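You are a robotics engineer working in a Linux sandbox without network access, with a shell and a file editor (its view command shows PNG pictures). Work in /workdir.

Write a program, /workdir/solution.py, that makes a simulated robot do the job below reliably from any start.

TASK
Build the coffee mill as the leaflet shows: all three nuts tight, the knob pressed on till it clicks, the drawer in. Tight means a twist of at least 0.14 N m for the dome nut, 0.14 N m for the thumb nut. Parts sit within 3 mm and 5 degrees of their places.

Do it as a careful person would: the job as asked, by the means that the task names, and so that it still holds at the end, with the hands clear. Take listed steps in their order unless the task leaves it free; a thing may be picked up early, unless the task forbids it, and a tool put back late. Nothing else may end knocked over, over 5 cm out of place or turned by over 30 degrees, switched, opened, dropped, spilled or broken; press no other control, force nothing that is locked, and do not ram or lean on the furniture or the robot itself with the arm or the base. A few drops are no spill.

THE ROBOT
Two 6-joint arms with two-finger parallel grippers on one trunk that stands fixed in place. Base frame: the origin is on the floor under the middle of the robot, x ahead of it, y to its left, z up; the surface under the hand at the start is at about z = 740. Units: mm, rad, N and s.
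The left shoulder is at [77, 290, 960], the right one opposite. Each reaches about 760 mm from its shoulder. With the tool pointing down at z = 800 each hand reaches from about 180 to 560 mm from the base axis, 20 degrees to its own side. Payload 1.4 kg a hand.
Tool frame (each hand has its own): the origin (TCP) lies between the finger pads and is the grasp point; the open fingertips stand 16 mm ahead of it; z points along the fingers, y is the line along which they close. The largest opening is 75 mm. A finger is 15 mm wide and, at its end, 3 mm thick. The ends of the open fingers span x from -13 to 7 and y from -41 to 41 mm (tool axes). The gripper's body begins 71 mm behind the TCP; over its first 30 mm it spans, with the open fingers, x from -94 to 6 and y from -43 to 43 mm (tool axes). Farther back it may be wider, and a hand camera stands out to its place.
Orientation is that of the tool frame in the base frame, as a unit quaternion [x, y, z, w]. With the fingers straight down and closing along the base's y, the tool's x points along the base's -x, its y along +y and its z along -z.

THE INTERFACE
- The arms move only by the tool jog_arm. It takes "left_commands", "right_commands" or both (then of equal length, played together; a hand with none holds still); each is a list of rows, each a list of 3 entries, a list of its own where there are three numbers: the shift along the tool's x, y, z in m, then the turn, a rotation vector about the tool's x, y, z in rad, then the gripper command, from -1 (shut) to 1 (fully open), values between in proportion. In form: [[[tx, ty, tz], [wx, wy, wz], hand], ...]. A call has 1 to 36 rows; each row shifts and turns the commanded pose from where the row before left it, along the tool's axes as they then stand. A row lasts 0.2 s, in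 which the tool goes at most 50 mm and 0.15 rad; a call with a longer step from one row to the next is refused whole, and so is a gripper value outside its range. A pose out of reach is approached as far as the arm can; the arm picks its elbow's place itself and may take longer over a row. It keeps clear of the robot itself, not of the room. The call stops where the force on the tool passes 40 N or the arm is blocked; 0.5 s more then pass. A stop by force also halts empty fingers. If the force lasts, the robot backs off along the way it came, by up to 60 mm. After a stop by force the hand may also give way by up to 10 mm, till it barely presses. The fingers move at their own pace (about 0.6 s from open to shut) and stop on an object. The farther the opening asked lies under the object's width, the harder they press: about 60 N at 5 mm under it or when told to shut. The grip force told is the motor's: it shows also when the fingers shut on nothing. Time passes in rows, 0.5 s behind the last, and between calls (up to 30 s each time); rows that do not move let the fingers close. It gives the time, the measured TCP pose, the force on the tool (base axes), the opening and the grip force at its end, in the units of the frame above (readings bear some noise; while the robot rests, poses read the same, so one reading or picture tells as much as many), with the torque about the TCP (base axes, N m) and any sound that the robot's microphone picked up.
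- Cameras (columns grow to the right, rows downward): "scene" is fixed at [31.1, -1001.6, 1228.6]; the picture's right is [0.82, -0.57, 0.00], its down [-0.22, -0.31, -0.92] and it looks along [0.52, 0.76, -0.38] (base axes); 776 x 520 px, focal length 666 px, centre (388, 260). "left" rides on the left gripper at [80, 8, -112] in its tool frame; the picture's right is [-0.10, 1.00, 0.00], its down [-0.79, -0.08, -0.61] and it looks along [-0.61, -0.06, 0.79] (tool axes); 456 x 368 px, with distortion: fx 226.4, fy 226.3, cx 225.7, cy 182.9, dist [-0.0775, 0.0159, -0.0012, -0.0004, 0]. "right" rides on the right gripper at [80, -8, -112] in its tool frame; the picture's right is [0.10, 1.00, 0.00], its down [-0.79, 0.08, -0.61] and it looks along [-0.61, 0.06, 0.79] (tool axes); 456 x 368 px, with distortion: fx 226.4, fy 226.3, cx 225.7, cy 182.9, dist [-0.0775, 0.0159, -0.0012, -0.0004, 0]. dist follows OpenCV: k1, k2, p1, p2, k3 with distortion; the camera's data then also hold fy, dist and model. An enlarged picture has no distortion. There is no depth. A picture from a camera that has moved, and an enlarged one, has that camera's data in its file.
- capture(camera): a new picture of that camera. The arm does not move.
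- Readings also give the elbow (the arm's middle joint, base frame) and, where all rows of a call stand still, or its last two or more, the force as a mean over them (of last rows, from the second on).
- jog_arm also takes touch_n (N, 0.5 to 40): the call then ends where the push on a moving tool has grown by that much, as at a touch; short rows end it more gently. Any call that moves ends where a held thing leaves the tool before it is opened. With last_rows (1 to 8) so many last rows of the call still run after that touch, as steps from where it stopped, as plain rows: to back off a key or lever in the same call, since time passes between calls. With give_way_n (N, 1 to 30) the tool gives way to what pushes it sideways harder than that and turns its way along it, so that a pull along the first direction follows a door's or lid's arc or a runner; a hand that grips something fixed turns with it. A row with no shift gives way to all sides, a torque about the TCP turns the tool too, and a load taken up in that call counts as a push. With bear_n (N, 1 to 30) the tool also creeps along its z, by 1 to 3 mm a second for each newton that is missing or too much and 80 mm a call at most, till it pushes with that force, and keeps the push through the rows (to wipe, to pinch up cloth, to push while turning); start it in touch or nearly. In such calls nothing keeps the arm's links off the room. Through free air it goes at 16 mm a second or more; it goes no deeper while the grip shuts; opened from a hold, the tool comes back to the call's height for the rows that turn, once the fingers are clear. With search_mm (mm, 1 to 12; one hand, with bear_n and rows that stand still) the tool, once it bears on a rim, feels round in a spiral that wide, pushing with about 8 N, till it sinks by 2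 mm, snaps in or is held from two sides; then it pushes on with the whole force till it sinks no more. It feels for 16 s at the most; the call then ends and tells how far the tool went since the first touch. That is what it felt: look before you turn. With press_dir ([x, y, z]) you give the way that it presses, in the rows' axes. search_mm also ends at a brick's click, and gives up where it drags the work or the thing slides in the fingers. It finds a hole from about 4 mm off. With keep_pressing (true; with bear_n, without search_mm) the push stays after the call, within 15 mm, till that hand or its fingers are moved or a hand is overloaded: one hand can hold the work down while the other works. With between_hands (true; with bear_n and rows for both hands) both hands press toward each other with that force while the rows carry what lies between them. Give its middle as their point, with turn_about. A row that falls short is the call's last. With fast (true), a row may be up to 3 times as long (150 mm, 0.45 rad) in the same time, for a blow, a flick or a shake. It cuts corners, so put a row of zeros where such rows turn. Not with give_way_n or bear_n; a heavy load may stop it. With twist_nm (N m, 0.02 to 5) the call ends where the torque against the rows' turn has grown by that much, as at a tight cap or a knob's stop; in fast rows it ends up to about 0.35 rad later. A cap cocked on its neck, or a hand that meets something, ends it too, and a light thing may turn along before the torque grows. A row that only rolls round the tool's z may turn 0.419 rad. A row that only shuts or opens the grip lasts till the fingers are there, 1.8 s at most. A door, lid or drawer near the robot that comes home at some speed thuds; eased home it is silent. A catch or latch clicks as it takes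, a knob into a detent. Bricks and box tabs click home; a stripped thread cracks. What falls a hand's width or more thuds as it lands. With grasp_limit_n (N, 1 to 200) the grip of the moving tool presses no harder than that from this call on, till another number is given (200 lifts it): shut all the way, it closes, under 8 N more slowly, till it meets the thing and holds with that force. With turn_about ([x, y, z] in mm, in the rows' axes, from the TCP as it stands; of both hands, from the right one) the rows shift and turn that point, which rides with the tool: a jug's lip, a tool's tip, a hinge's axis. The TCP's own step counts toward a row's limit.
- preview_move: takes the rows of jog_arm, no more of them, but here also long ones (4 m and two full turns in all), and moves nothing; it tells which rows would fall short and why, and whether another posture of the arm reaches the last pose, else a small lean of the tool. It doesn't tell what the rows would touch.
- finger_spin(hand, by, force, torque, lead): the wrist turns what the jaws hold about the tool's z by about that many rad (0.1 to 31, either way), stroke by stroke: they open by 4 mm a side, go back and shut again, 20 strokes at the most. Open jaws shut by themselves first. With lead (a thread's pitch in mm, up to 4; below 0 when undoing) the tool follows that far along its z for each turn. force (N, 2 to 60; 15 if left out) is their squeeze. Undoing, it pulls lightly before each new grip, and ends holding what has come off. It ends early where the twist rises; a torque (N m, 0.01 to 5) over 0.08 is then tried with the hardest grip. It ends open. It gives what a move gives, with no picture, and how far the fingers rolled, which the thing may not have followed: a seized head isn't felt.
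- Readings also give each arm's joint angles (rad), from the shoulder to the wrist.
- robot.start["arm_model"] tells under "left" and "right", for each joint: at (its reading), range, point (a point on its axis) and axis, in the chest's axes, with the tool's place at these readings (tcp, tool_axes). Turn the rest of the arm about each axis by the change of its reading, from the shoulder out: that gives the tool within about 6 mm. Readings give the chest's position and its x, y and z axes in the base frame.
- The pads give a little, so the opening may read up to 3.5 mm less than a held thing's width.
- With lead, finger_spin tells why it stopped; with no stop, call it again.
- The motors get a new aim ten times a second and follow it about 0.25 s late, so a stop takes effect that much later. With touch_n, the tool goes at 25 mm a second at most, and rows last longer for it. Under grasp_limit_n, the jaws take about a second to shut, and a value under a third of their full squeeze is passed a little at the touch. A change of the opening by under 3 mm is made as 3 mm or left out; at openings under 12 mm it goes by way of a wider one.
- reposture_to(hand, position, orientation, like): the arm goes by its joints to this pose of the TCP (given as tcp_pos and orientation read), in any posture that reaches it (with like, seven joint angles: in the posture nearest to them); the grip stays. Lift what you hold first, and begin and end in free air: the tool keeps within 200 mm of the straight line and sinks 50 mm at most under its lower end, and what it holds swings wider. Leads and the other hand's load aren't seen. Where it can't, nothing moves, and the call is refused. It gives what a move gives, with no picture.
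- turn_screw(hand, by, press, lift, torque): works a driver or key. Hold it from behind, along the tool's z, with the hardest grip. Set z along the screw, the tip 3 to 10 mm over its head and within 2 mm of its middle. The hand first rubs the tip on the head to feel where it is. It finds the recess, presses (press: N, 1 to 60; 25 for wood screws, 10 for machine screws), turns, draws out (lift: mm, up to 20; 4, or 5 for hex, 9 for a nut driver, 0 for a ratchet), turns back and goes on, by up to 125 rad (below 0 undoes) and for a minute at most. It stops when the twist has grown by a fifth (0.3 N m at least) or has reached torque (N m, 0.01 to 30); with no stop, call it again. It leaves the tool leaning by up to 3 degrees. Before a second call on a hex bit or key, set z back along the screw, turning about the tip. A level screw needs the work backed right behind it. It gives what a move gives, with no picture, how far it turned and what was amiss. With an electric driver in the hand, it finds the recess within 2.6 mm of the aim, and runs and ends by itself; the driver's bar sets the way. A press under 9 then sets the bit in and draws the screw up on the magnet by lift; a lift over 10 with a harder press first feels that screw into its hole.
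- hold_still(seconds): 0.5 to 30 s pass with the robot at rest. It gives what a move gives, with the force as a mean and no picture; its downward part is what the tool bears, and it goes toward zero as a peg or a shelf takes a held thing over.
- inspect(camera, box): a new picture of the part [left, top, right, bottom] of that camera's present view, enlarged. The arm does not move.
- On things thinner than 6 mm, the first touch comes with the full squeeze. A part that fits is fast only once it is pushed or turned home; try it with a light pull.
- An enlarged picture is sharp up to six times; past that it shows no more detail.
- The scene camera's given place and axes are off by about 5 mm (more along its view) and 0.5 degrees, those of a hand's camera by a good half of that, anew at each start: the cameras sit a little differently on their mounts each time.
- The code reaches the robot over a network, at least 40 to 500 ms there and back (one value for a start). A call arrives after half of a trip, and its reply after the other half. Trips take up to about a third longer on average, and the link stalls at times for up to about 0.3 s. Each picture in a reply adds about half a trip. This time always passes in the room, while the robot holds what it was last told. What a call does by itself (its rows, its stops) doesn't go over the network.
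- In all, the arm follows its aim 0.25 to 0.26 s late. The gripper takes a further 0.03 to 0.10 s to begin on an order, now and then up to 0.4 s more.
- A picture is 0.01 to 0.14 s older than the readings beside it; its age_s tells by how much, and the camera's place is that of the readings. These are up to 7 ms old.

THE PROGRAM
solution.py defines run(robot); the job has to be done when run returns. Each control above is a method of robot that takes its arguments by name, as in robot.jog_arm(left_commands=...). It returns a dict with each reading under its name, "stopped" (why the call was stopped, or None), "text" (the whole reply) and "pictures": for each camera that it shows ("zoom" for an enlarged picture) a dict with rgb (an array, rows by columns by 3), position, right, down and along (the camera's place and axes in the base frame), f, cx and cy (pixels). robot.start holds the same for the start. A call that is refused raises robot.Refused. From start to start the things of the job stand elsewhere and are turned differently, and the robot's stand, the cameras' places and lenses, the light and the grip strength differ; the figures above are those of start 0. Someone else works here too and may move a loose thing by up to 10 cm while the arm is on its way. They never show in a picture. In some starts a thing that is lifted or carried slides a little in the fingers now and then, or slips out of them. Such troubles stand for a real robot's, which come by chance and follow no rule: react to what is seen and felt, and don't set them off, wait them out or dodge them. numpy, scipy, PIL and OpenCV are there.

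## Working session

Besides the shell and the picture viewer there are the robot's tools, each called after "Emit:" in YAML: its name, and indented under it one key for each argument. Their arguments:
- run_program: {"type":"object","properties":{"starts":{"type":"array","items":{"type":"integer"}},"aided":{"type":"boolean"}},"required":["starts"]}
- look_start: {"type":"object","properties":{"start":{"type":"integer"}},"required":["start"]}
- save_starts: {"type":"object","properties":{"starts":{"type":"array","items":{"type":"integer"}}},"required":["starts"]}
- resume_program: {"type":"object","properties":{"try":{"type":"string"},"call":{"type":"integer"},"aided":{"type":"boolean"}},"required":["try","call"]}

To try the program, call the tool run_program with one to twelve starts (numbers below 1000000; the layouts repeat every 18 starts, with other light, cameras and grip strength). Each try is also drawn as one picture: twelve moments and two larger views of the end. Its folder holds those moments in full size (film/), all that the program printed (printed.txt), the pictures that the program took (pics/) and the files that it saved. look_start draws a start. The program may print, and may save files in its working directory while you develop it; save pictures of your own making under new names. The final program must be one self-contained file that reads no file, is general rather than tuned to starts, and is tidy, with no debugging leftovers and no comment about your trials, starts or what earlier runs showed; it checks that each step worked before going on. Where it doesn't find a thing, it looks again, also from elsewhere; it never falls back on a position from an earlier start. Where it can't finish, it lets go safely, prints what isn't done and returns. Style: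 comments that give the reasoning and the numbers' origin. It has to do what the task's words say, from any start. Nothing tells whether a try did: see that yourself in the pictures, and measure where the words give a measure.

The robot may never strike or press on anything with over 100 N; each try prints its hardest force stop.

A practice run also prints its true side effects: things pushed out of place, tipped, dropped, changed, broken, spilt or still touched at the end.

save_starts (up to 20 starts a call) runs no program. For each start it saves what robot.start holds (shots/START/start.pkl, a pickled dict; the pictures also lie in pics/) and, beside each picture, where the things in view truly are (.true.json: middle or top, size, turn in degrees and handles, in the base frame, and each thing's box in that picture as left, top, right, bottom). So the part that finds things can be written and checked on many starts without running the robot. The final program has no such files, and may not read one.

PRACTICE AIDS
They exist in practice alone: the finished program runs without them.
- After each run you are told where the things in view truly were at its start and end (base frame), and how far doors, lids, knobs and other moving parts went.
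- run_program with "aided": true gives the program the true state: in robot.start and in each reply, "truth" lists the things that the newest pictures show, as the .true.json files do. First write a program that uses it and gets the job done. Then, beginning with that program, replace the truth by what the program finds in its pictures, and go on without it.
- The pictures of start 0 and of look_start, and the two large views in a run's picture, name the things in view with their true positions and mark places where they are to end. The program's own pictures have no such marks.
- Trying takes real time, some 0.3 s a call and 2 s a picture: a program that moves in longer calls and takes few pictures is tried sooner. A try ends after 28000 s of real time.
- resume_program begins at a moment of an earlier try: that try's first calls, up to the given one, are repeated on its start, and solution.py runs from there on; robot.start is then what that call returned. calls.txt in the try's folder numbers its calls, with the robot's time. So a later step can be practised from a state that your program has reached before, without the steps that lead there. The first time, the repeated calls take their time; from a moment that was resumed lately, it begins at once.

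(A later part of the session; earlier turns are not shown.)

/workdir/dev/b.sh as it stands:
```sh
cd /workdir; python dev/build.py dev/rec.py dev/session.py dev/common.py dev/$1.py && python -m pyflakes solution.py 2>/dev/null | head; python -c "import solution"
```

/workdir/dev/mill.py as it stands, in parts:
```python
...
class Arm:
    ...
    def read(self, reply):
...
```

```bash
cd /workdir && cat src/30_arm.py
```

```text
# ---------------------------------------------------------------------------------------------
# The arms
# ---------------------------------------------------------------------------------------------

class Chain:
    """An arm's kinematics as the robot tells them: a turning base, three joints that bend in one
    plane, a wrist that swings sideways, and the roll."""

    JOINTS = [0, 1, 3, 4, 5, 6]     # the third of the seven listed joints is locked

    def __init__(self, start, side):
        model = start["arm_model"][side]
        chest = np.array(start["chest position"])
        self.zero = np.array(model["at"])[self.JOINTS]
        self.low, self.high = np.array(model["range"])[self.JOINTS].T
        self.pivots = np.array(model["point"])[self.JOINTS] + chest
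        self.axes = unit(np.array(model["axis"])[self.JOINTS])
        self.tool = pose(model["tcp"] + chest,
                         Rotation.from_matrix(np.transpose(model["tool_axes"])).as_matrix())
        self.twists = np.zeros((6, 4, 4))
        self.twists[:, :3, :3] = np.cross(np.eye(3), self.axes[:, None])
        self.twists[:, :3, 3] = np.cross(self.pivots, self.axes)
        self.base = self.pivots[0]
        self.sense = np.sign(self.axes[0, 2])       # which way the base joint counts
        along = np.linalg.lstsq(np.c_[self.axes[5], -self.axes[4]],
                                self.pivots[4] - self.pivots[5], rcond=None)[0][0]
        self.wrist = apply(inv(self.tool), self.pivots[5] + along * self.axes[5])  # last two meet
        self.shoulder = np.array([norm((self.pivots[1] - self.base)[:2]), self.pivots[1, 2]])
        self.lengths = norm(np.diff([*self.pivots[1:4], apply(self.tool, self.wrist)], axis=0))
        self.origin = np.zeros(6)
        self.origin = self.zero - self.solve(self.tool)

    def links(self, q):
        """How the base and each link have moved (7 poses), for one set of angles or an array."""
        angles = (q - self.zero)[..., None, None]
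        steps = (np.eye(4) + np.sin(angles) * self.twists
                 + (1 - np.cos(angles)) * (self.twists @ self.twists))
        links = [np.broadcast_to(np.eye(4), steps[..., 0, :, :].shape)]
        for j in range(6):
            links.append(links[-1] @ steps[..., j, :, :])
        return np.stack(links, -3)

    def frames(self, q):
        """The tool's pose, and each joint's axis and pivot."""
        links = self.links(q)
        R, t = links[..., :6, :3, :3], links[..., :6, :3, 3]
        return (links[..., 6, :, :] @ self.tool, np.einsum("...ij,...j->...i", R, self.axes),
                np.einsum("...ij,...j->...i", R, self.pivots) + t)

    def forward(self, q):
        return self.links(q)[..., 6, :, :] @ self.tool

    def jacobian(self, q):
        T, axes, pivots = self.frames(q)
        return lever(axes, pivots, T[:3, 3])

    def solve(self, T):
        """Joint angles, elbow up, for a pose or an array of poses; NaN where out of reach."""
        wrist = T[..., :3, :3] @ self.wrist + T[..., :3, 3]
        flat = wrist[..., :2] - self.base[:2]
        yaw = np.arctan2(flat[..., 1], flat[..., 0])
        out = np.stack([np.cos(yaw), np.sin(yaw), 0 * yaw], -1)
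        left = np.cross(EZ, out)
        x, z = T[..., :3, 0], T[..., :3, 2]
        lean = np.arctan2(np.sum(z * out, -1), -z[..., 2])
        swing = np.arcsin(np.clip(np.sum(z * left, -1), -1, 1))
        back = -out * np.cos(lean)[..., None] - EZ * np.sin(lean)[..., None]
        roll = np.arctan2(np.sum(np.cross(back, x) * z, -1), np.sum(back * x, -1))
        upper, fore, last = self.lengths
        r = norm(flat) - self.shoulder[0] - last * np.sin(lean)
        h = wrist[..., 2] - self.shoulder[1] + last * np.cos(lean)
        span = np.hypot(r, h)
        with np.errstate(invalid="ignore"):
            bend = np.arccos((span ** 2 - upper ** 2 - fore ** 2) / (2 * upper * fore))
        stoop = np.arctan2(r, h) - np.arctan2(fore * np.sin(bend), upper + fore * np.cos(bend))
        return self.origin + np.stack([self.sense * yaw, stoop, bend, np.pi - lean - stoop - bend,
                                       -self.sense * swing, self.sense * roll], -1)

    def margin(self, q):
        """How far the joints are from their stops. With the elbow within 0.38 rad of straight, the
        hand wanders by centimetres from its readings, so that counts as a stop."""
        room = np.minimum(q - self.low, self.high - q)
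        room[..., 2] = np.minimum(room[..., 2], q[..., 2] - self.origin[2] - 0.38)
        room[..., 1] = np.minimum(room[..., 1], q[..., 1] + 0.65)      # or the hand meets the shoulder
        return np.nan_to_num(room.min(-1), nan=-1.0)


class Drift:
    """Learns how the hand's true pose differs from its readings: a Gaussian process over joint
    offsets, sag, backlash and a crooked base, with a smooth rest. The sizes of these terms were
    measured with the hand cameras."""

    OFFSETS = np.array([0.003, 0.01, 0.003, 0.04, 0.03, 0.04])      # rad
    SAG = np.array([0, 0.0016, 0, 0.025, 0.026, 0])                 # rad per N m of a 1 kg hand
    BACKLASH = np.array([0.0023, 0.0008, 0, 0.0002, 0.0003, 0.0012])
    REST = np.diag(np.square([0.35] * 3 + [0.001] * 3))
    NOISE = np.diag(np.square([0.2] * 3 + [0.0007] * 3))

    def __init__(self, chain):
        self.chain = chain
        self.samples = []
        self.weights = None

    def features(self, q, slack):
        """The usual error of the tool's pose, and its change for one sigma of each unknown."""
        T, axes, pivots = self.chain.frames(q)
        tcp = T[:3, 3]
        J = lever(axes, pivots, tcp)
        torques = np.sum(axes * np.cross(apply(T, (-40, 0, -120)) - pivots, -9.81e-3 * EZ), -1)
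        usual = torques * self.SAG - slack * self.BACKLASH
        return J @ usual, np.hstack([
            J * self.OFFSETS, J * torques * self.SAG / 3, J * slack * (self.BACKLASH / 4 + 0.0003),
            np.eye(6)[:, :3] * [10, 2.5, 2.5], lever(np.eye(3), pivots[0], tcp) * [0.004, 0.017, 0.008],
            lever(T[:3, :3].T, tcp, tcp) * 0.004, np.vstack([T[:3, :3], np.zeros((3, 3))]) * 0.4])

    def nearness(self, a, b):
        return np.exp(-np.sum((a[:, None] - b[None]) ** 2, -1) / (2 * 0.35 ** 2))

    def covariance(self, qs, features):
        stacked = np.vstack(features)
        return (stacked @ stacked.T + np.kron(self.nearness(qs, qs), self.REST)
                + np.kron(np.eye(len(qs)), self.NOISE))

    def learn(self, q, slack, error, covariance):
        usual, features = self.features(q, slack)
        self.samples.append((q, features, error - usual, covariance))
        if len(self.samples) > 50:          # keep the wide-ranging first ones and the latest
            del self.samples[12]
        qs, features, errors, covariances = zip(*self.samples)
        self.qs = np.array(qs)
        gains = np.linalg.solve(self.covariance(self.qs, features) + block_diag(*covariances),
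                                np.concatenate(errors))
        self.weights = np.vstack(features).T @ gains
        self.rests = gains.reshape(-1, 6) @ self.REST

    def error(self, q, slack):
        usual, features = self.features(q, slack)
        if self.weights is None:
            return usual
        return usual + features @ self.weights + self.nearness(q[None], self.qs)[0] @ self.rests


class Arm:
    """One arm, moved to true poses in spite of its soft joints.

    Each joint sticks until its command is a friction band ahead of it. So commands are led by that
    band in the direction each joint has to go. The robot takes only relative rows, so the command
    it holds is tracked here, and corrected, like the band, by how far the joints really went.
    The joints' figures were measured by moving them to and fro, with and without a load."""

    BAND = np.array([0.006, 0.021, 0.017, 0.014, 0.015, 0.017])     # rad, typical lag of each joint
    SCATTER = np.array([0.003, 0.006, 0.006, 0.004, 0.003, 0.004])  # rad, from stick and slip
    STIFFNESS = np.array([80, 80, 70, 10, 10, 10]) * 1000.0         # N mm per rad
    PULSE = np.array([1.0, 1.0, 1.0, 1.7, 1.7, 1.7])    # extra height of a pulse for each rad to go
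    OPEN = 75.0
    load_point = np.zeros(3)        # where the load acts, in the tool's frame

    def __init__(self, robot, side):
        self.robot, self.side = robot, side
        self.chain = Chain(robot.start, side)
        self.drift = Drift(self.chain)
        self.slack = np.zeros(6)        # the side each joint's backlash is on, -1 to 1
        self.opening = self.OPEN        # as commanded, in mm
        self.read(robot.start)
        self.command = self.q.copy()
        self.lift = np.zeros(6)         # what is added to the command to bear the load
        self.band = self.BAND.copy()
        self.breakaway = 1.2 * np.c_[self.BAND, self.BAND]          # backwards, forwards
        self.doubt = np.array([np.diag([b / 2, b / 6]) ** 2 for b in self.BAND])    # command, band
        self.mount = inv(self.told) @ View(robot.start["pictures"][side]).given     # of the camera
        self.bias = np.zeros(6)         # what the last picture adds to the drift, here and now
        self.held = None                # the thing in the fingers
        self.hold = None                # its pose in the tool's frame
        self.grasp = None               # how it was taken
        self.gripped = 0.0              # the opening when the fingers had closed on it
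        self.load = 0.0                 # N that the arm bears, or below 0 presses down with

    def read(self, reply):
        def value(name):
            return reply[f"{self.side}_{name}"]

        self.reply = reply
        self.q = np.array(value("joint angles"))[Chain.JOINTS]
        told = pose(value("tcp_pos"), Rotation.from_quat(value("orientation")).as_matrix())
        # Angles and pose are both rounded, so each counts by the size of its steps.
        scale = 1 / np.array([0.15] * 3 + [0.002] * 3)
        self.q += np.linalg.lstsq(
            np.vstack([self.chain.jacobian(self.q) * scale[:, None], np.eye(6) / 0.002]),
            np.r_[change_between(self.chain.forward(self.q), told) * scale, np.zeros(6)], None)[0]
        self.told = self.chain.forward(self.q)
        self.width = value("grip_width")
        self.force, self.torque = np.array(value("wrist_force")), np.array(value("wrist_torque"))

    @property
    def T(self):
        """The tool's true pose."""
        return self.true_pose(self.q)

    def true_pose(self, q):
        return nudged(self.chain.forward(q), self.drift.error(q, self.slack) + self.bias)

    def angles(self, T, margin=0.02):
        """The joint readings at which the tool truly stands at T."""
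        q = self.chain.solve(T)
        if np.isnan(q).any():
            q = self.chain.solve(shifted(T, 15 * unit(self.chain.pivots[1] - T[:3, 3])))
        for _ in range(3):
            if np.isnan(q).any():
                break
            q = q + np.linalg.solve(self.chain.jacobian(q), change_between(self.true_pose(q), T))
        if self.chain.margin(q) < margin:
            raise Trouble(f"a pose is out of the {self.side} arm's reach")
        return q

    def reaches(self, T):
        """Whether the tool truly gets to T, with something to spare for a correction."""
        try:
            self.angles(T, 0.06)
        except Trouble:
            return False
        return True

    def body(self, q):
        """The links and the hand, roughly."""
        T, _, pivots = self.chain.frames(q)
        links = [np.vstack(pivots[k:k + 2, None] + block(52, 52, 52)) for k in (1, 2, 3)]
        hand = [apply(T, corners) for corners in gripper(self.OPEN, True).solids]
        return Shape(*[("black", corners) for corners in links + hand])

    def levers(self, q, point):
        """How a point of the tool, given in its frame, moves with each joint (3 x 6)."""
        T, axes, pivots = self.chain.frames(q)
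        return lever(axes, pivots, apply(T, point))[:3]

    def lift_at(self, q):
        return self.load * self.levers(q, self.load_point)[2] / self.STIFFNESS

    def lost_track(self):
        """After a stop the command is only known to be nearby."""
        self.command, self.lift = self.q.copy(), np.zeros(6)
        self.doubt[:, 0, 0] = (1.5 * self.BAND) ** 2
        self.doubt[:, 0, 1] = self.doubt[:, 1, 0] = 0

    def rows(self, commands, pace):
        """Rows through the joint commands, split where a step would be over the limits."""
        q = self.command + self.lift
        rows, at = [], self.chain.forward(q)
        grip = float(np.clip(2 * self.opening / self.OPEN - 1, -1, 1))
        for goal in commands:
            whole = inv(at) @ self.chain.forward(goal)
            count = int(max(norm(whole[:3, 3]) / 45, norm(rotvec(whole[:3, :3])) / 0.135) / pace) + 1
            for part in np.linspace(q, goal, count + 1)[1:]:
                to = self.chain.forward(part)
                step = inv(at) @ to
                rows.append([(step[:3, 3] / 1000).tolist(), rotvec(step[:3, :3]).tolist(), grip])
                at = to
            q = goal
        return rows

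    def play(self, commands, free=True, **options):
        """Command the joints through a list of angles; gives why the robot stopped, or None.

        With free, the arm touches nothing, so its lag tells of the command and the band."""
        lifts = np.array([self.lift_at(q) for q in commands])
        commands = np.clip(commands + lifts, self.chain.low + 0.002, self.chain.high - 0.002) - lifts
        rows, start = self.rows(commands + lifts, 3 if options.get("fast") else 1), self.q
        for first in range(0, len(rows), 36):
            self.read(self.robot.jog_arm(**{f"{self.side}_commands": rows[first:first + 36]},
                                         **options))
            if self.reply["stopped"]:
                break
        expected, way = start, np.zeros(6)
        for command in commands:
            step = np.clip(expected, command - self.band, command + self.band) - expected
            expected, way = expected + step, np.where(step != 0, np.sign(step), way)
        moved = self.q - start
        far = np.abs(commands - start).max(0) > 2.5 * self.band + 0.01
        self.slack = np.where(far, way, np.clip(self.slack + moved / 0.0015, -1, 1))
        self.lift = lifts[-1]
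        if self.reply["stopped"] or "out of reach" in self.reply["text"]:
            self.lost_track()
            return self.reply["stopped"] or "out of reach"
        self.doubt[:, 0, 0] += (0.002 * np.abs(commands[-1] - self.command).max()) ** 2 + 0.0004 ** 2
        self.command = commands[-1].copy()
        if free:
            self.learn_lag(commands, expected, way, moved)
        return None

    def learn_lag(self, commands, expected, way, moved):
        """A Kalman filter for each joint on its command and its band."""
        for j in range(6):
            sign = way[j] or (np.sign(moved[j]) if abs(moved[j]) > 0.003 else 0)
            if not sign:
                continue
            if not way[j]:          # it slipped although its command seemed inside the band
                expected[j] = sign * ((sign * commands[:, j]).max() - self.band[j])
            h, P = np.array([1.0, -sign]), self.doubt[j]
            gain = P @ h / (h @ P @ h + self.SCATTER[j] ** 2)
            correction = gain * (self.q[j] - expected[j])
            self.command[j] += correction[0]
            self.band[j] = np.clip(self.band[j] + correction[1], *self.BAND[j] * np.array([0.5, 1.6]))
            self.doubt[j] = P - np.outer(gain, h @ P) + np.diag([0, (self.BAND[j] / 80) ** 2])

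    def bear(self, load):
        """Take up a weight, or below 0 press down, by degrees: at once it would count as blocked."""
        for self.load in np.linspace(self.load, load, int(abs(load - self.load) / 3) + 2)[1:]:
            stopped = self.play([self.command], False)
        return stopped

    def push(self, force):
        """Press down with a force and let up again, all in one call; gives whether it clicked."""
        extra = -force * self.levers(self.q, self.load_point)[2] / self.STIFFNESS
        self.play([self.command + part * extra for part in
                   (0.2, 0.4, 0.6, 0.75, 0.9, 1, 1, 1, 1, 0.75, 0.5, 0.25, 0)], False)
        return any(sound in self.reply["text"] for sound in ("click", "snap"))

    def led(self, path):
        """The commands that drag the joints along a path."""
        path = np.array(path)
        ahead = path[np.minimum(np.arange(len(path)) + 1, len(path) - 1)]
        behind = np.vstack([self.q, self.q, path])[:len(path)]
        return path + self.band * np.clip((ahead - behind) / 0.002, -1, 1)

    def follow(self, path, **options):
        """Go along a path of joint angles, one a row, then ease the joints so they don't creep."""
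        commands = self.led(path)
        rest = path[-1] + 0.2 * (commands[-1] - path[-1])
        return self.play([*commands, commands[-1], commands[-1], rest], **options)

    def line_to(self, T, speed):
        """Joint angles along a straight line to T, at a speed in mm/s."""
        start = self.T
        change = change_between(start, T)
        count = int(max(norm(change[:3]), 200 * norm(change[3:])) / (0.2 * speed)) + 1
        return [self.angles(nudged(start, change * (i + 1) / count), 0.0) for i in range(count)]

    def arc_to(self, start, centre, angle, step, lead=0.0):
        """Joint angles for turning from the pose start about a vertical axis, as on a thread."""
        parts = gently(int(abs(angle) / step) + 3)
        return [self.angles(pose(centre + EZ * lead * angle * part / (2 * np.pi), rot(EZ * angle * part))
                            @ shifted(start, -centre), 0.0) for part in parts]

    def sweep_to(self, stations, pace=1.0):
        """Joint angles through the stations, gently started and ended."""
        stations = np.array([self.q, *stations])
        fine = np.vstack([self.q] + [np.linspace(a, b, 9)[1:]
                                     for a, b in zip(stations, stations[1:])])
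        poses = self.chain.forward(fine)
        changes = np.array([change_between(a, b) for a, b in zip(poses, poses[1:])])
        # In rows, at a little under the 50 mm and 0.15 rad that a row may take.
        cost = np.r_[0, np.cumsum(np.maximum(norm(changes[:, :3]) / 42,
                                             norm(changes[:, 3:]) / 0.125) + 1e-6)] / pace
        at = gently(int(cost[-1]) + 3) * cost[-1]
        return np.transpose([np.interp(at, cost, column) for column in fine.T])

    def nudge(self, steps):
        """Move joints by a few mrad. Pulled steadily, a joint breaks loose with a jump of about
        10 mrad; a short pulse past its breakaway lag moves it less."""
        way = np.sign(steps) * (np.abs(steps) > 0.0008)
        index, start = (np.arange(6), (way > 0).astype(int)), self.q
        peak = start + way * (self.breakaway[index] + self.PULSE * np.abs(steps))
        self.play([np.where(way, peak, self.command), np.where(way, start + steps, self.command)], False)
        short = way * (steps - (self.q - start))
        stuck = short > 0.7 * np.abs(steps)
        self.breakaway[index] += np.where(stuck, 0.003, np.clip(0.6 * self.PULSE * short, -0.005, 0.003))
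        self.breakaway = np.clip(self.breakaway, 0.3 * self.BAND[:, None], 2.5 * self.BAND[:, None])

    def steps_to(self, point, target):
        """The steps of shoulder and wrist that take a point of the tool to a target nearby."""
        steps, joints = np.zeros(6), [1, 3, 4]
        steps[joints] = np.linalg.solve(self.levers(self.q, point)[:, joints],
                                        target - apply(self.T, point))
        return steps

    def inch(self, T, point, turn):
        """One nudge towards T: with all joints if the tool is askew by about turn, else with three."""
        askew = norm(change_between(self.T, T)[3:]) > 0.85 * turn
        self.nudge(self.angles(T) - self.q if askew else self.steps_to(point, apply(T, point)))

    def settle(self, T, within=1.2, point=(0, 0, 0), turn=0.018, tries=8):
        """Bring the tool to T, until the given point of it is within so many mm."""
        for _ in range(tries):
            miss = norm(apply(T, point) - apply(self.T, point))
            if miss < within and norm(change_between(self.T, T)[3:]) < turn:
                return True
            if miss > 6:
                self.follow([self.angles(T)])
            else:
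                self.inch(T, point, turn)
        return False

    def creep(self, T, point, turn=0.025, way=-EZ):
        """Bring the tool to T in small steps that keep the given point of it in line with the way."""
        least, stuck = np.inf, 0
        for _ in range(40):
            miss = apply(T, point) - apply(self.T, point)
            left = miss @ way
            if left < 0.5:
                return True
            if left < least - 0.3:
                least, stuck, breakaway = left, 0, self.breakaway.copy()
            if stuck == 5:
                break
            step = np.interp(norm(miss - left * way), [0.4, 1.2], [2.0, 0.7]) + 0.4 * stuck
            self.inch(shifted(T, -max(left - step, 0) * way), point, turn)
            stuck += 1
        self.breakaway = breakaway          # it wasn't friction that held the joints
        return False
```

```bash
cd /workdir && cat src/50_plan.py src/26_parts.py
```

```text
# ---------------------------------------------------------------------------------------------
# Things, grasps, and room to move
# ---------------------------------------------------------------------------------------------

class Thing:
    seat = None                     # its pose on the box, once it lies on that
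    home = False                    # whether it was seen to sit as it should

    def __init__(self, name, T=None):
        self.name, self.T = name, T
        self.mistakes = []          # where it was thought to be, but a closer look didn't show it

    @property
    def shape(self):
        return SHAPES[self.name]

    @property
    def middle(self):
        return apply(self.T, self.shape.middle)


LYING = {"spindle": np.radians(95), "knob": np.radians(76)}     # these come to rest on their sides
ALIKE = {"box": 1, "hopper": 2, "crank": 1, "drawer": 1}        # turns that look the same; else round
WEIGHT = {"box": 7.5, "hopper": 2.5, "ring burr": 1.4, "spindle": 0.9, "lid": 1.0, "drawer": 0.8,
          "crank": 0.6, "setting ring": 0.45, "thumb nut": 0.3, "dome nut": 0.35}   # N, as the arm feels them


@lru_cache(maxsize=None)
def resting(name):
    """A part's pose at rest on the plane z = 0, with its middle over the origin."""
    shape, R = SHAPES[name], rot(EX * LYING.get(name, 0.0))
    lowest = (shape.corners @ R.T)[:, 2].min() if name in LYING else 0.0
    return pose([*-(R @ shape.middle)[:2], -lowest], R)


def turns(count):
    return np.array([pose(R=rot(EZ * 2 * np.pi * k / count)) for k in range(count)])


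def beside(lane, points):
    """How far points lie outside of what the box sweeps on its way through the poses."""
    local = (points[..., :2] - lane[:, None, :2, 3]) @ lane[:, :2, :2]
    return norm(np.maximum(np.abs(local) - 74, 0)).min(0)


def crowding(lane, points, margin):
    """How far the box on its way comes into a margin round the points, unless it starts that near."""
    return max((np.minimum(margin, beside(lane[:1], points) - 1) - beside(lane, points)).max(), 0)


def lane_to(start, detour, site):
    """Poses for the box: by a detour to the site, and there a turn."""
    corners = [start[:3, 3], start[:3, 3] + detour, site[:3, 3]]
    turn = wrap(yaw_of(site) - yaw_of(start))
    lane = [upright(*place[:2], TABLE, yaw_of(start)) for a, b in zip(corners, corners[1:])
            for place in np.linspace(a, b, int(norm(b - a) / 12), endpoint=False)]
    return np.array(lane + [site @ pose(R=rot(-EZ * left)) for left in np.linspace(turn, 0, int(abs(turn) / 0.1) + 1)[:-1]]
                    + [site])


class Grasp:
    """A hold on a resting part, round the vertical through a point of the part.

    The fingers reach down to the height low, and lean towards the heading (in degrees)."""

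    def __init__(self, name, point, low, towards, lean, width, spare=9.0, cost=0.0, fitted=False):
        rest, towards, lean = np.eye(4) if fitted else resting(name), np.radians(towards), np.radians(lean)
        R = hand_axes(towards, lean)
        # This point of the pads has the most pad round it; the finger's corner lies deeper.
        pad = np.array([2 * np.sin(lean), 0, TIP - 3])
        deeper = (6 - abs(pad[0])) * abs(np.sin(lean)) + 3 * np.cos(lean)
        self.T = inv(rest) @ pose([*apply(rest, point)[:2], low + deeper] - R @ pad, R)
        self.name, self.width, self.cost = name, width, cost
        self.opening = min(round(width + 2 * spare), Arm.OPEN)


def round_grasps(name, low, width, leans=(0, 15, 30, 40, 47), spare=9.0):
    return [Grasp(name, (0, 0, 0), low, 0, lean, width, spare, abs(lean) / 30) for lean in leans]


AXIS = (0, 0, 0)
GRASPS = {
    # One finger in the hole and one outside: the box is too wide for the jaws.
    "box": [Grasp("box", 46.5 * heading(np.radians(side)), TOP - 9, side + way, lean, 53.7,
                  cost=lean / 45)
            for side in (0, 90, 180, 270) for way in (90, -90) for lean in (0, 15, 30, 40, 48)],
    # Slanting towards the lower end, so that the hand slants from above once the part is upright.
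    "spindle": [Grasp("spindle", (0, 0, 98), 1.5, towards, lean, 9.8, cost=abs(lean - 42) / 30)
                for towards, leans in ((90, (0, 20, 35, 45)), (-90, (0, 20, 35, 45))) for lean in leans],
    "knob": [Grasp("knob", (0, 0, 28), 7, towards, lean, 30, cost=abs(lean - 42) / 30)
             for towards, leans in ((-90, (0, 20, 35, 45)), (90, (0, 20, 35, 45))) for lean in leans],
    "ring burr": round_grasps("ring burr", 26.5, 39.2, (-15, 0, 20, 35, 45, 53)),
    "hopper": [Grasp("hopper", AXIS, 49, towards, lean, 20.2, cost=lean / 45)
               for towards in range(0, 180, 30) for lean in (0, 15, 30, 45, 55, 62)],
    "thumb nut": round_grasps("thumb nut", 3, 21.5, spare=7),
    "lid": round_grasps("lid", 5, 31),
    "sleeve": round_grasps("sleeve", 2, 17.8),
    "setting ring": round_grasps("setting ring", 1.5, 34),
    "dome nut": round_grasps("dome nut", 2, 21.5, spare=7),
    "crank": [Grasp("crank", (30, 0, 0), 1.2, towards, lean, 12, cost=lean / 45)
              for towards in (0, 180) for lean in (0, 15, 30, 45)],
    # By one of the walls; the front one is taken beside its knob.
    "drawer": [Grasp("drawer", (x, y, 0), 23, towards + way, lean, width, 7, cost=lean / 45)
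               for x, y, towards, width in [(24, -2.2, 0, 11.6), (-24, -2.2, 0, 11.6), (47.6, 45, 90, 4),
                                            (-47.6, 45, 90, 4), (0, DEPTH - 1.8, 0, 4)]
               for way in (0, 180) for lean in (0, 15, 30, 45)],
}


# For what lies too far out for those, and only to bring it nearer. The spindle is taken askew,
# and swings into line as the fingers close.
ROUGH = {
    "spindle": [Grasp("spindle", (0, 0, z), low, towards + askew, lean, width, 13, 3 + abs(askew) / 20)
                for z, low, width in ((11, 9, 27), (45, 4, 10), (112, 1.5, 10)) for towards in (90, -90)
                for askew in range(-45, 46, 15) for lean in (40, 47, 50)],
    "crank": [Grasp("crank", (*PIN, 0), 11, towards, lean, 5.8, cost=3)
              for towards in range(0, 360, 30) for lean in (30, 40, 50)],
    "knob": [Grasp("knob", (0, 0, 28), 7, towards + askew, 45, 30, 12, 3 + abs(askew) / 20)
             for towards in (90, -90) for askew in range(-75, 91, 15)],
}


class Bench:
    """What stands on the table, and where the hands can go between it."""

    ROOMY = 10.0                    # mm; more room than this makes nothing safer

    def __init__(self, arms):
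        self.arms = arms
        self.things = []

    def named(self, name):
        return [thing for thing in self.things if thing.name == name]

    def room(self, shape, T, but=()):
        return min([shape.gap(T, thing.shape, thing.T) for thing in self.things if thing not in but]
                   + [TRUNK.gap(np.eye(4), shape, T)])

    def solids(self, but=(), looking=None, whole=True):
        """The things and the hands, but for the one that is looking, as (shape, pose)."""
        return ([(thing.shape, thing.T) for thing in self.things if thing not in but]
                + [(gripper(round(arm.width), whole), arm.T) for arm in self.arms if arm is not looking])

    def headroom(self, arm, tools):
        """The least room round a hand and its load at each pose, also over the table."""
        others = self.solids([arm.held], arm)
        for tool in tools:
            bodies = [(gripper(round(arm.opening), True), tool)]
            if arm.held:
                bodies.append((arm.held.shape, tool @ arm.hold))
            yield min(min(apply(T, shape.knots)[:, 2].min() - TABLE, TRUNK.gap(np.eye(4), shape, T),
                          *(shape.gap(T, *other) for other in others)) for shape, T in bodies)

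    def route(self, arm, goal):
        """Joint stations to the goal. Raising the shoulder lifts the hand over what is in the way."""
        least = min(17 + 2 * arm.load, *self.headroom(arm, map(arm.true_pose, (arm.q, goal)))) - 2
        for lifts in sorted(product((0, 0.15, 0.3, 0.5, 0.75), repeat=2), key=sum):
            stations = [arm.q - np.eye(6)[1] * lifts[0], goal - np.eye(6)[1] * lifts[1], goal]
            tools = map(arm.true_pose, arm.sweep_to(stations, 0.6))
            if all(room >= least for room in self.headroom(arm, tools)):
                return stations
        return None

    def holds(self, arm, thing, places, grasps, approach):
        """For each grasp that works on the thing at one of the places: its cost and that place.

        The hand has to reach the part there, and also after the shift approach."""
        tools = places[None] @ np.array([grasp.T for grasp in grasps])[:, None]
        before = tools + (pose(approach) - np.eye(4))
        margins = np.minimum(*(arm.chain.margin(arm.chain.solve(T)) for T in (tools, before)))
        # The readings are off by a few degrees, so the joints need that much to spare.
        costs = np.where(margins > 0.07, 0.1 / np.clip(margins, 0.07, 0.35), np.inf)
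        costs += 0.1 * np.abs(np.nan_to_num(arm.chain.solve(tools)[..., 5]))
        found = {}
        for grasp, row, poses in zip(grasps, costs, tools):
            hand = gripper(grasp.opening, True)
            best = (np.inf, None)
            for k in np.argsort(row):
                if row[k] >= best[0]:
                    break
                corners = apply(poses[k], hand.knots)[:, 2] - TABLE
                if corners.min() < -1 or corners[hand.knots[:, 2] < -40].min() < 6:
                    continue
                room = min(self.room(hand, shifted(poses[k], part * approach), [thing])
                           for part in (0, 0.3))
                if room > 1.5 and arm.reaches(poses[k]) and arm.reaches(shifted(poses[k], approach)):
                    cost = row[k] + max(self.ROOMY / room - 1, 0) / 2
                    best = min(best, (cost, places[k]), key=lambda entry: entry[0])
            if best[1] is not None:
                found[grasp] = best
        return found


# ---------------------------------------------------------------------------------------------
# The mill's parts and the gripper. All sizes were measured in enlarged pictures, in mm. A part's
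# origin is at its foot and on its axis, and its z points up as in the finished mill.
# ---------------------------------------------------------------------------------------------

TOP = 88.0                          # of the box; its drawer opens towards -y
FLOOR = 12.5                        # of the drawer's opening
DEPTH = 116.0                       # of the drawer, behind its panel
STUDS = [(54.2, 54.2), (-54.2, -54.2)]
EARS = [(76.7, 0), (-76.7, 0)]          # the holes in the hopper's arms
PIN = (85, 0)                       # on the crank, for the knob
FORWARD = rot(EX * np.pi / 2).T     # lays a turned body along -y

SHAPES = {
    "box": Shape(("brown", block(74, 74, (3.2, FLOOR))), ("brown", block(69.8, 69.8, (FLOOR, 78.5))),
                 ("brown", block(73, 73, (78.5, TOP))),
                 *[("steel", rod(3, TOP, 104, at)) for at in STUDS],
                 lines=[circle(20, TOP), rectangle(51.2, [-69.8], (FLOOR + 0.1, 51)),
                        rectangle(40.5, [-69.8], (55.4, 72.8))]),
    "spindle": Shape(("dark", rod(3, 0, 7.2)), ("dark", turned((14.7, 7.2), (7, 31.3))),
                     ("steel", rod(4.9, 31.3, 120.6)), ("steel", rod(4.3, 120.6, 128.5)),
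                     ("steel", turned((2.9, 128.5), (2.9, 133.7), (2.1, 134.5)))),
    "ring burr": Shape(("dark", rod(19.2, 0, 20.8)), ("dark", rod(27, 20.8, 23.8)),
                       ("dark", turned((19.6, 23.8), (19.6, 31.5), (18.6, 33))),
                       lines=[circle(16, 33)]),
    "hopper": Shape(("red", rod(26, 4, 14)), ("red", turned((26, 14), (42.6, 36), (42.6, 44.6))),
                    ("red", rod(10.1, 32.5, 63)), ("red", block(70, 10, (2, 7))),
                    *[("red", rod(11.8, 0, 8, at)) for at in EARS],
                    lines=[circle(39.6, 44.6), circle(5.5, 63),
                           *[circle(3.7, 8, at) for at in EARS]]),
    "thumb nut": Shape(("brass", rod(10.9, 0.8, 11)), lines=[circle(10.5, 12), circle(3.4, 12)]),
    "lid": Shape(("brass", rod(44.1, 0, 1.7)), ("brass", rod(15.5, 5.7, 16)),
                 lines=[circle(10.6, 16)]),
    "sleeve": Shape(("black", rod(8.9, 0, 12)), lines=[circle(5.8, 11.8)]),
    "setting ring": Shape(("steel", rod(17.2, 0.7, 7.3)), lines=[circle(16.6, 8), circle(5.65, 7.3)]),
    "crank": Shape(("black", block(10.9, 10.9, (0, 7.8))), ("black", block((10.9, 77), 6, (1, 7.2))),
                   ("black", rod(10.6, 0, 8.2, PIN)), ("steel", rod(2.9, 8.2, 24, PIN)),
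                   lines=[rectangle(3.9, 3.9, [7.8])]),
    "dome nut": Shape(("steel", rod(10.9, 0.8, 9.6)), ("steel", turned((9, 11), (6.6, 16), (1, 18)))),
    "knob": Shape(("wood", rod(9.1, 0, 18)),
                  ("wood", turned((9.1, 18), (15, 23), (15, 33.5), (13, 36.5), (6.5, 39)))),
    "drawer": Shape(("wood", block(49.4, (0, DEPTH), (0, 35.2))), ("brown", block(55.2, (-8, 0), (1.2, 41))),
                    ("steel", rod(8.8, 18, 28, (0, 21.5)) @ FORWARD),
                    ("steel", rod(5, 8, 18, (0, 21.5)) @ FORWARD),
                    lines=[rectangle(45.8, (3.6, DEPTH - 3.6), [35.2])]),
    "stand": Shape(("wood", rod(28, 0, 12)), lines=[circle(4, 12)]),
    # Details of the box and of the spindle that are measured by themselves.
    "front": Shape(("brass", block(40.5, (-71, -70.8), (55.4, 72.8))),
                   lines=[rectangle(51.2, [-70.8], (FLOOR + 1, 51))]),
    "studs": Shape(*[("steel", rod(3, TOP + 1, 104, at)) for at in STUDS]),
    "stud": Shape(("steel", rod(2.9, 96.5, 104))),
    "square": Shape(("steel", np.vstack([block(3.6, 3.6, (120.6, 126)), block(3, 3, [128.5])])),
                    ("steel", turned((2.9, 128.5), (2.9, 133.7), (2.1, 134.5)))),
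}

# The robot's platform, its post and the columns of its arms, in the base frame.
TRUNK = Shape(("black", block((-200, 170), 430, (790, 865))), ("black", rod(70, 865, 1600, (-47, 0))),
              *[("black", rod(60, 865, 1010, (60, y))) for y in (300, -300)])
TIP = 16.0                          # the fingertips stand so far ahead of the TCP


@lru_cache(maxsize=None)
def gripper(opening, whole=False):
    """The hand in its tool frame, whole with the camera. The fingers are triangles that widen away from the camera."""
    inner = opening / 2
    levels = [block((back, 6), (inner, inner + thick), [z]) for back, thick, z in
              [(-6, 3, TIP), (-31, 8, -12), (-58, 15, -33), (-96, 21, -47), (-96, 24, -71)]]
    fingers = [np.vstack(levels[k:k + 2]) * [1, side, 1] for k in range(4) for side in (1, -1)]
    body = [block((-96, 7), 46, (-95, -60)), block((-78, -10), 34, (-210, -95))]
    camera = [block((68, 102), 24, (-140, -98)), block((-10, 68), 20, (-140, -120))]
    return Shape(*[("black", corners) for corners in fingers + body + whole * camera])


def fingertips(opening):
    """The fingers' ends exactly as the hand camera sees them; only their outer edges count."""
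    end = np.vstack([block(5.75, (0.05, 2.9), [15.5]), block((-27.5, 5.75), [0.05], [-12.5]),
                     [[5.75, 7.9, -12.5], [-27.5, 5.9, -12.5]]]) + [0, opening / 2, 0]
    shape = Shape(("black", end), ("black", end * [1, -1, 1]))
    real = np.any(shape.ends[..., 2] > 0, 1)
    shape.ends, shape.sides, shape.sharp = shape.ends[real], shape.sides[real], ~real[real]
    return shape
```

```bash
cd /workdir && cat > dev/names.py <<'EOF'
"""Undefined globals, unknown attributes and unused names in a built file."""
import ast, builtins, symtable, sys, re
src = open(sys.argv[1]).read()
top = symtable.symtable(src, 'x', 'exec')
defined = {s.get_name() for s in top.get_symbols() if s.is_assigned() or s.is_imported() or s.is_namespace()}
used = set()
def walk(t):
    for s in t.get_symbols():
        if s.is_referenced() and (s.is_global() or t is top):
            used.add(s.get_name())
            if s.get_name() not in defined and not hasattr(builtins, s.get_name()): print('undefined', s.get_name(), 'in', t.get_name())
        if t is not top and s.is_local() and not s.is_referenced() and s.get_name() not in ('_', 'self', '.0') and t.get_type() == 'function' and not any(s.get_name() in [x.get_name() for x in c.get_symbols()] for c in t.get_children()):
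            print('unused local', s.get_name(), 'in', t.get_name())
    for c in t.get_children(): walk(c)
walk(top)
print('unused globals', sorted(defined - used))
tree = ast.parse(src)
attrs_set = {n.attr for n in ast.walk(tree) if isinstance(n, ast.Attribute) and isinstance(n.ctx, ast.Store)}
members = set()
for c in ast.walk(tree):
    if isinstance(c, ast.ClassDef):
        for n in c.body:
            if isinstance(n, ast.FunctionDef): members.add(n.name)
            if isinstance(n, ast.Assign): members |= {x.id for t in n.targets for x in ast.walk(t) if isinstance(x, ast.Name)}
loads = {n.attr for n in ast.walk(tree) if isinstance(n, ast.Attribute) and isinstance(n.ctx, ast.Load)}
import numpy as np, cv2
from scipy.spatial.transform import Rotation
known = set(dir(np)) | set(dir(np.ndarray)) | set(dir(cv2)) | set(dir(list)) | set(dir(dict)) | set(dir(str)) | set(dir(set)) | set(dir(np.linalg)) | set(dir(Rotation))
print('unknown attrs', sorted(loads - attrs_set - members - known))
print('unused members', sorted(m for m in (members | attrs_set) - loads if not m.startswith('__')))
EOF
sh dev/b.sh e4; python dev/names.py dev/mill.py; cat dev/rec.py dev/session.py | head -150
```

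```text
unused local at in turned
unused local T in draw
unused local blockers in fit
unused local middle in fit
unused local row in agreement
unused local inner in gripper
unused local levels in gripper
unused local T in body
unused local pivots in body
unused local extra in push
unused local start in arc_to
unused local centre in arc_to
unused local lead in arc_to
unused local at in sweep_to
unused local cell in scene_tiles
unused local name in round_grasps
unused local low in round_grasps
unused local width in round_grasps
unused local spare in round_grasps
unused local name in named
unused local but in room
unused local but in solids
unused local looking in solids
unused local whole in solids
unused local T in front
unused local paint in paints_in
unused local stretch in votes
unused local points in best_views
unused local middle in test
unused local what in note
unused local probes in watch
unused local thing in options
unused local places in options
unused local approach in options
unused local grasps in options
unused local points in two_views
unused local tool in wiggle
unused local radius in wiggle
unused local yaw in free
unused local start in set_thumb_nut
unused local outward in look_over
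unused local arm in set_crank
undefined diff in hold_crank
unused local crank in set_dome_nut
unused local level in find_crank
unused local radius in set_drawer
unused local across in set_drawer
unused globals ['linear_sum_assignment', 'run', 'tilt_of']
unknown attrs ['Refused', 'equations', 'inspect', 'jog_arm', 'neighbors', 'reduceat', 'simplices', 'start']
unused members ['cells', 'force']
# ---- development only ----
import pickle, time as _time, sys as _sys
np.set_printoptions(precision=2, suppress=True, linewidth=200)
_OUT = None
def dbg(*a):
    global _OUT
    if _OUT is None: _OUT = open('out.txt', 'w')
    print(*a, file=_OUT, flush=True)
_KEYS = ('time', 'chest', 'tcp_pos', 'orientation', 'wrist_', 'grip_width', 'grasp_force', 'joint angles', 'elbow', 'mean force', 'joints allow')
def extra(r):
    return ' | '.join(l for l in r['text'].split('\n') if not any(k in l[:28] for k in _KEYS))
class Recorder:
    def __init__(s, robot):
        s.robot = robot; s.start = robot.start; s.Refused = robot.Refused; s.n = 0; s.log = []; s.t = 0
    def __getattr__(s, name):
        f = getattr(s.robot, name)
        def call(**k):
            s.n += 1
            r = f(**k)
            s.t = r.get('time', s.t)
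            s.log.append((s.n, name, k, {a: b for a, b in r.items() if a != 'pictures'}))
            return r
        return call
def strip(v):
    import copy
    v = copy.copy(v); v.cache = {}
    return dict(v.__dict__)
# ---- development only: checkpoints ----
import types, io, glob, os
_mod = types.ModuleType('millmod'); _mod.__dict__.update(globals()); _sys.modules['millmod'] = _mod
for _k, _v in list(globals().items()):
    if isinstance(_v, type) and _v.__module__ in (globals().get('__name__'), 'builtins') and _k[0] != '_' and _v.__qualname__ == _k and _k not in dir(__import__('builtins')):
        _v.__module__ = 'millmod'
class _P(pickle.Pickler):
    def persistent_id(s, o):
        if isinstance(o, Recorder): return ('robot',)
        if isinstance(o, Shape):
            for k, v in SHAPES.items():
                if v is o: return ('shape', k)
        if isinstance(o, View): o.cache = {}
        return None
def loads_state(f, robot=None):
    class U(pickle.Unpickler):
        def persistent_load(s, p): return robot if p[0] == 'robot' else SHAPES[p[1]]
    return U(open(f, 'rb')).load()
def checkpoint(job, label):
    r = job.robot; r.hold_still(seconds=0.5)
    _P(open(f'ck_{r.n:04d}_{label.replace(" ", "_")}.pkl', 'wb')).dump((job, r.n, r.t))
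    dbg(f'== checkpoint {label}: call {r.n} t={r.t} cpu={_time.process_time():.0f}')
def resumed(robot):
    """the checkpoint whose readings match this start, if it is a resumed try"""
    if robot.start['time'] < 1: return None
    me = os.path.basename(os.getcwd()).split('start')[-1]
    for f in sorted(glob.glob(f'/workdir/runs/*_start{me}/ck_*.pkl'), reverse=True):
        idx = open(os.path.dirname(f) + '/out.txt').read()
        n = int(os.path.basename(f)[3:7])
        ts = [float(l.split('t=')[1].split()[0]) for l in idx.split('\n') if l.startswith('== checkpoint') and f'call {n} ' in l]
        if ts and -0.06 < robot.start['time'] - ts[0] < (0.06 if '_start' in f and int(f.split('/')[-2][:3]) > 14 else 1.5):
            job, robot.n, robot.t = loads_state(f, robot); dbg('resumed from', f); return job, os.path.basename(f)[8:-4].replace('_', ' ')
    raise RuntimeError(f'no checkpoint for {robot.start["time"]}')
_SN = [0]
def snap(view, items, label, scale=2, blockers=()):
    im = cv2.resize((255 * (view.rgb / 255.) ** 0.8).astype(np.uint8), None, fx=scale, fy=scale, interpolation=cv2.INTER_CUBIC)
    for sh, T in items:
        p, _ = sh.outline(T, view, blockers, count=250)
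        if len(p) == 0: continue
        for x, y in np.rint((view.project(apply(T, p)) + 0.5) * scale - 0.5).astype(int): im[max(y - 1, 0):y + 1, max(x - 1, 0):x + 1] = (0, 255, 0)
    _SN[0] += 1; os.makedirs('snaps', exist_ok=True)
    cv2.imwrite(f'snaps/{_SN[0]:03d}_{label.replace(" ", "_")}.jpg', im[..., ::-1])
def show(T): return np.r_[T[:3, 3], np.degrees([yaw_of(T), tilt_of(T)])]
def diff(A, B): return change_between(A, B) * [1, 1, 1, 57.3, 57.3, 57.3]
TRUTH_NAMES = {'mill box': 'box', 'burr spindle': 'spindle', 'ring burr': 'ring burr', 'mill hopper': 'hopper', 'hopper lid': 'lid', 'spacer sleeve': 'sleeve', 'grind setting ring': 'setting ring', 'mill crank': 'crank', 'grounds drawer': 'drawer', 'thumb nut': 'thumb nut', 'dome nut': 'dome nut', 'crank knob': 'knob'}
def truth_things(truth):
    out = []
    for t in truth:
        n = TRUTH_NAMES.get(t['name'])
        if n is None or 'centre' not in t or any(o.name == n and norm(o.middle - t['centre']) < 3 for o in out): continue
        R = rot(EZ * np.radians(t['yaw'])) @ rot(EX * np.radians(t['tilt']))
        out.append(Thing(n, pose(np.array(t['centre']) - R @ SHAPES[n].middle, R)))
    return out
```

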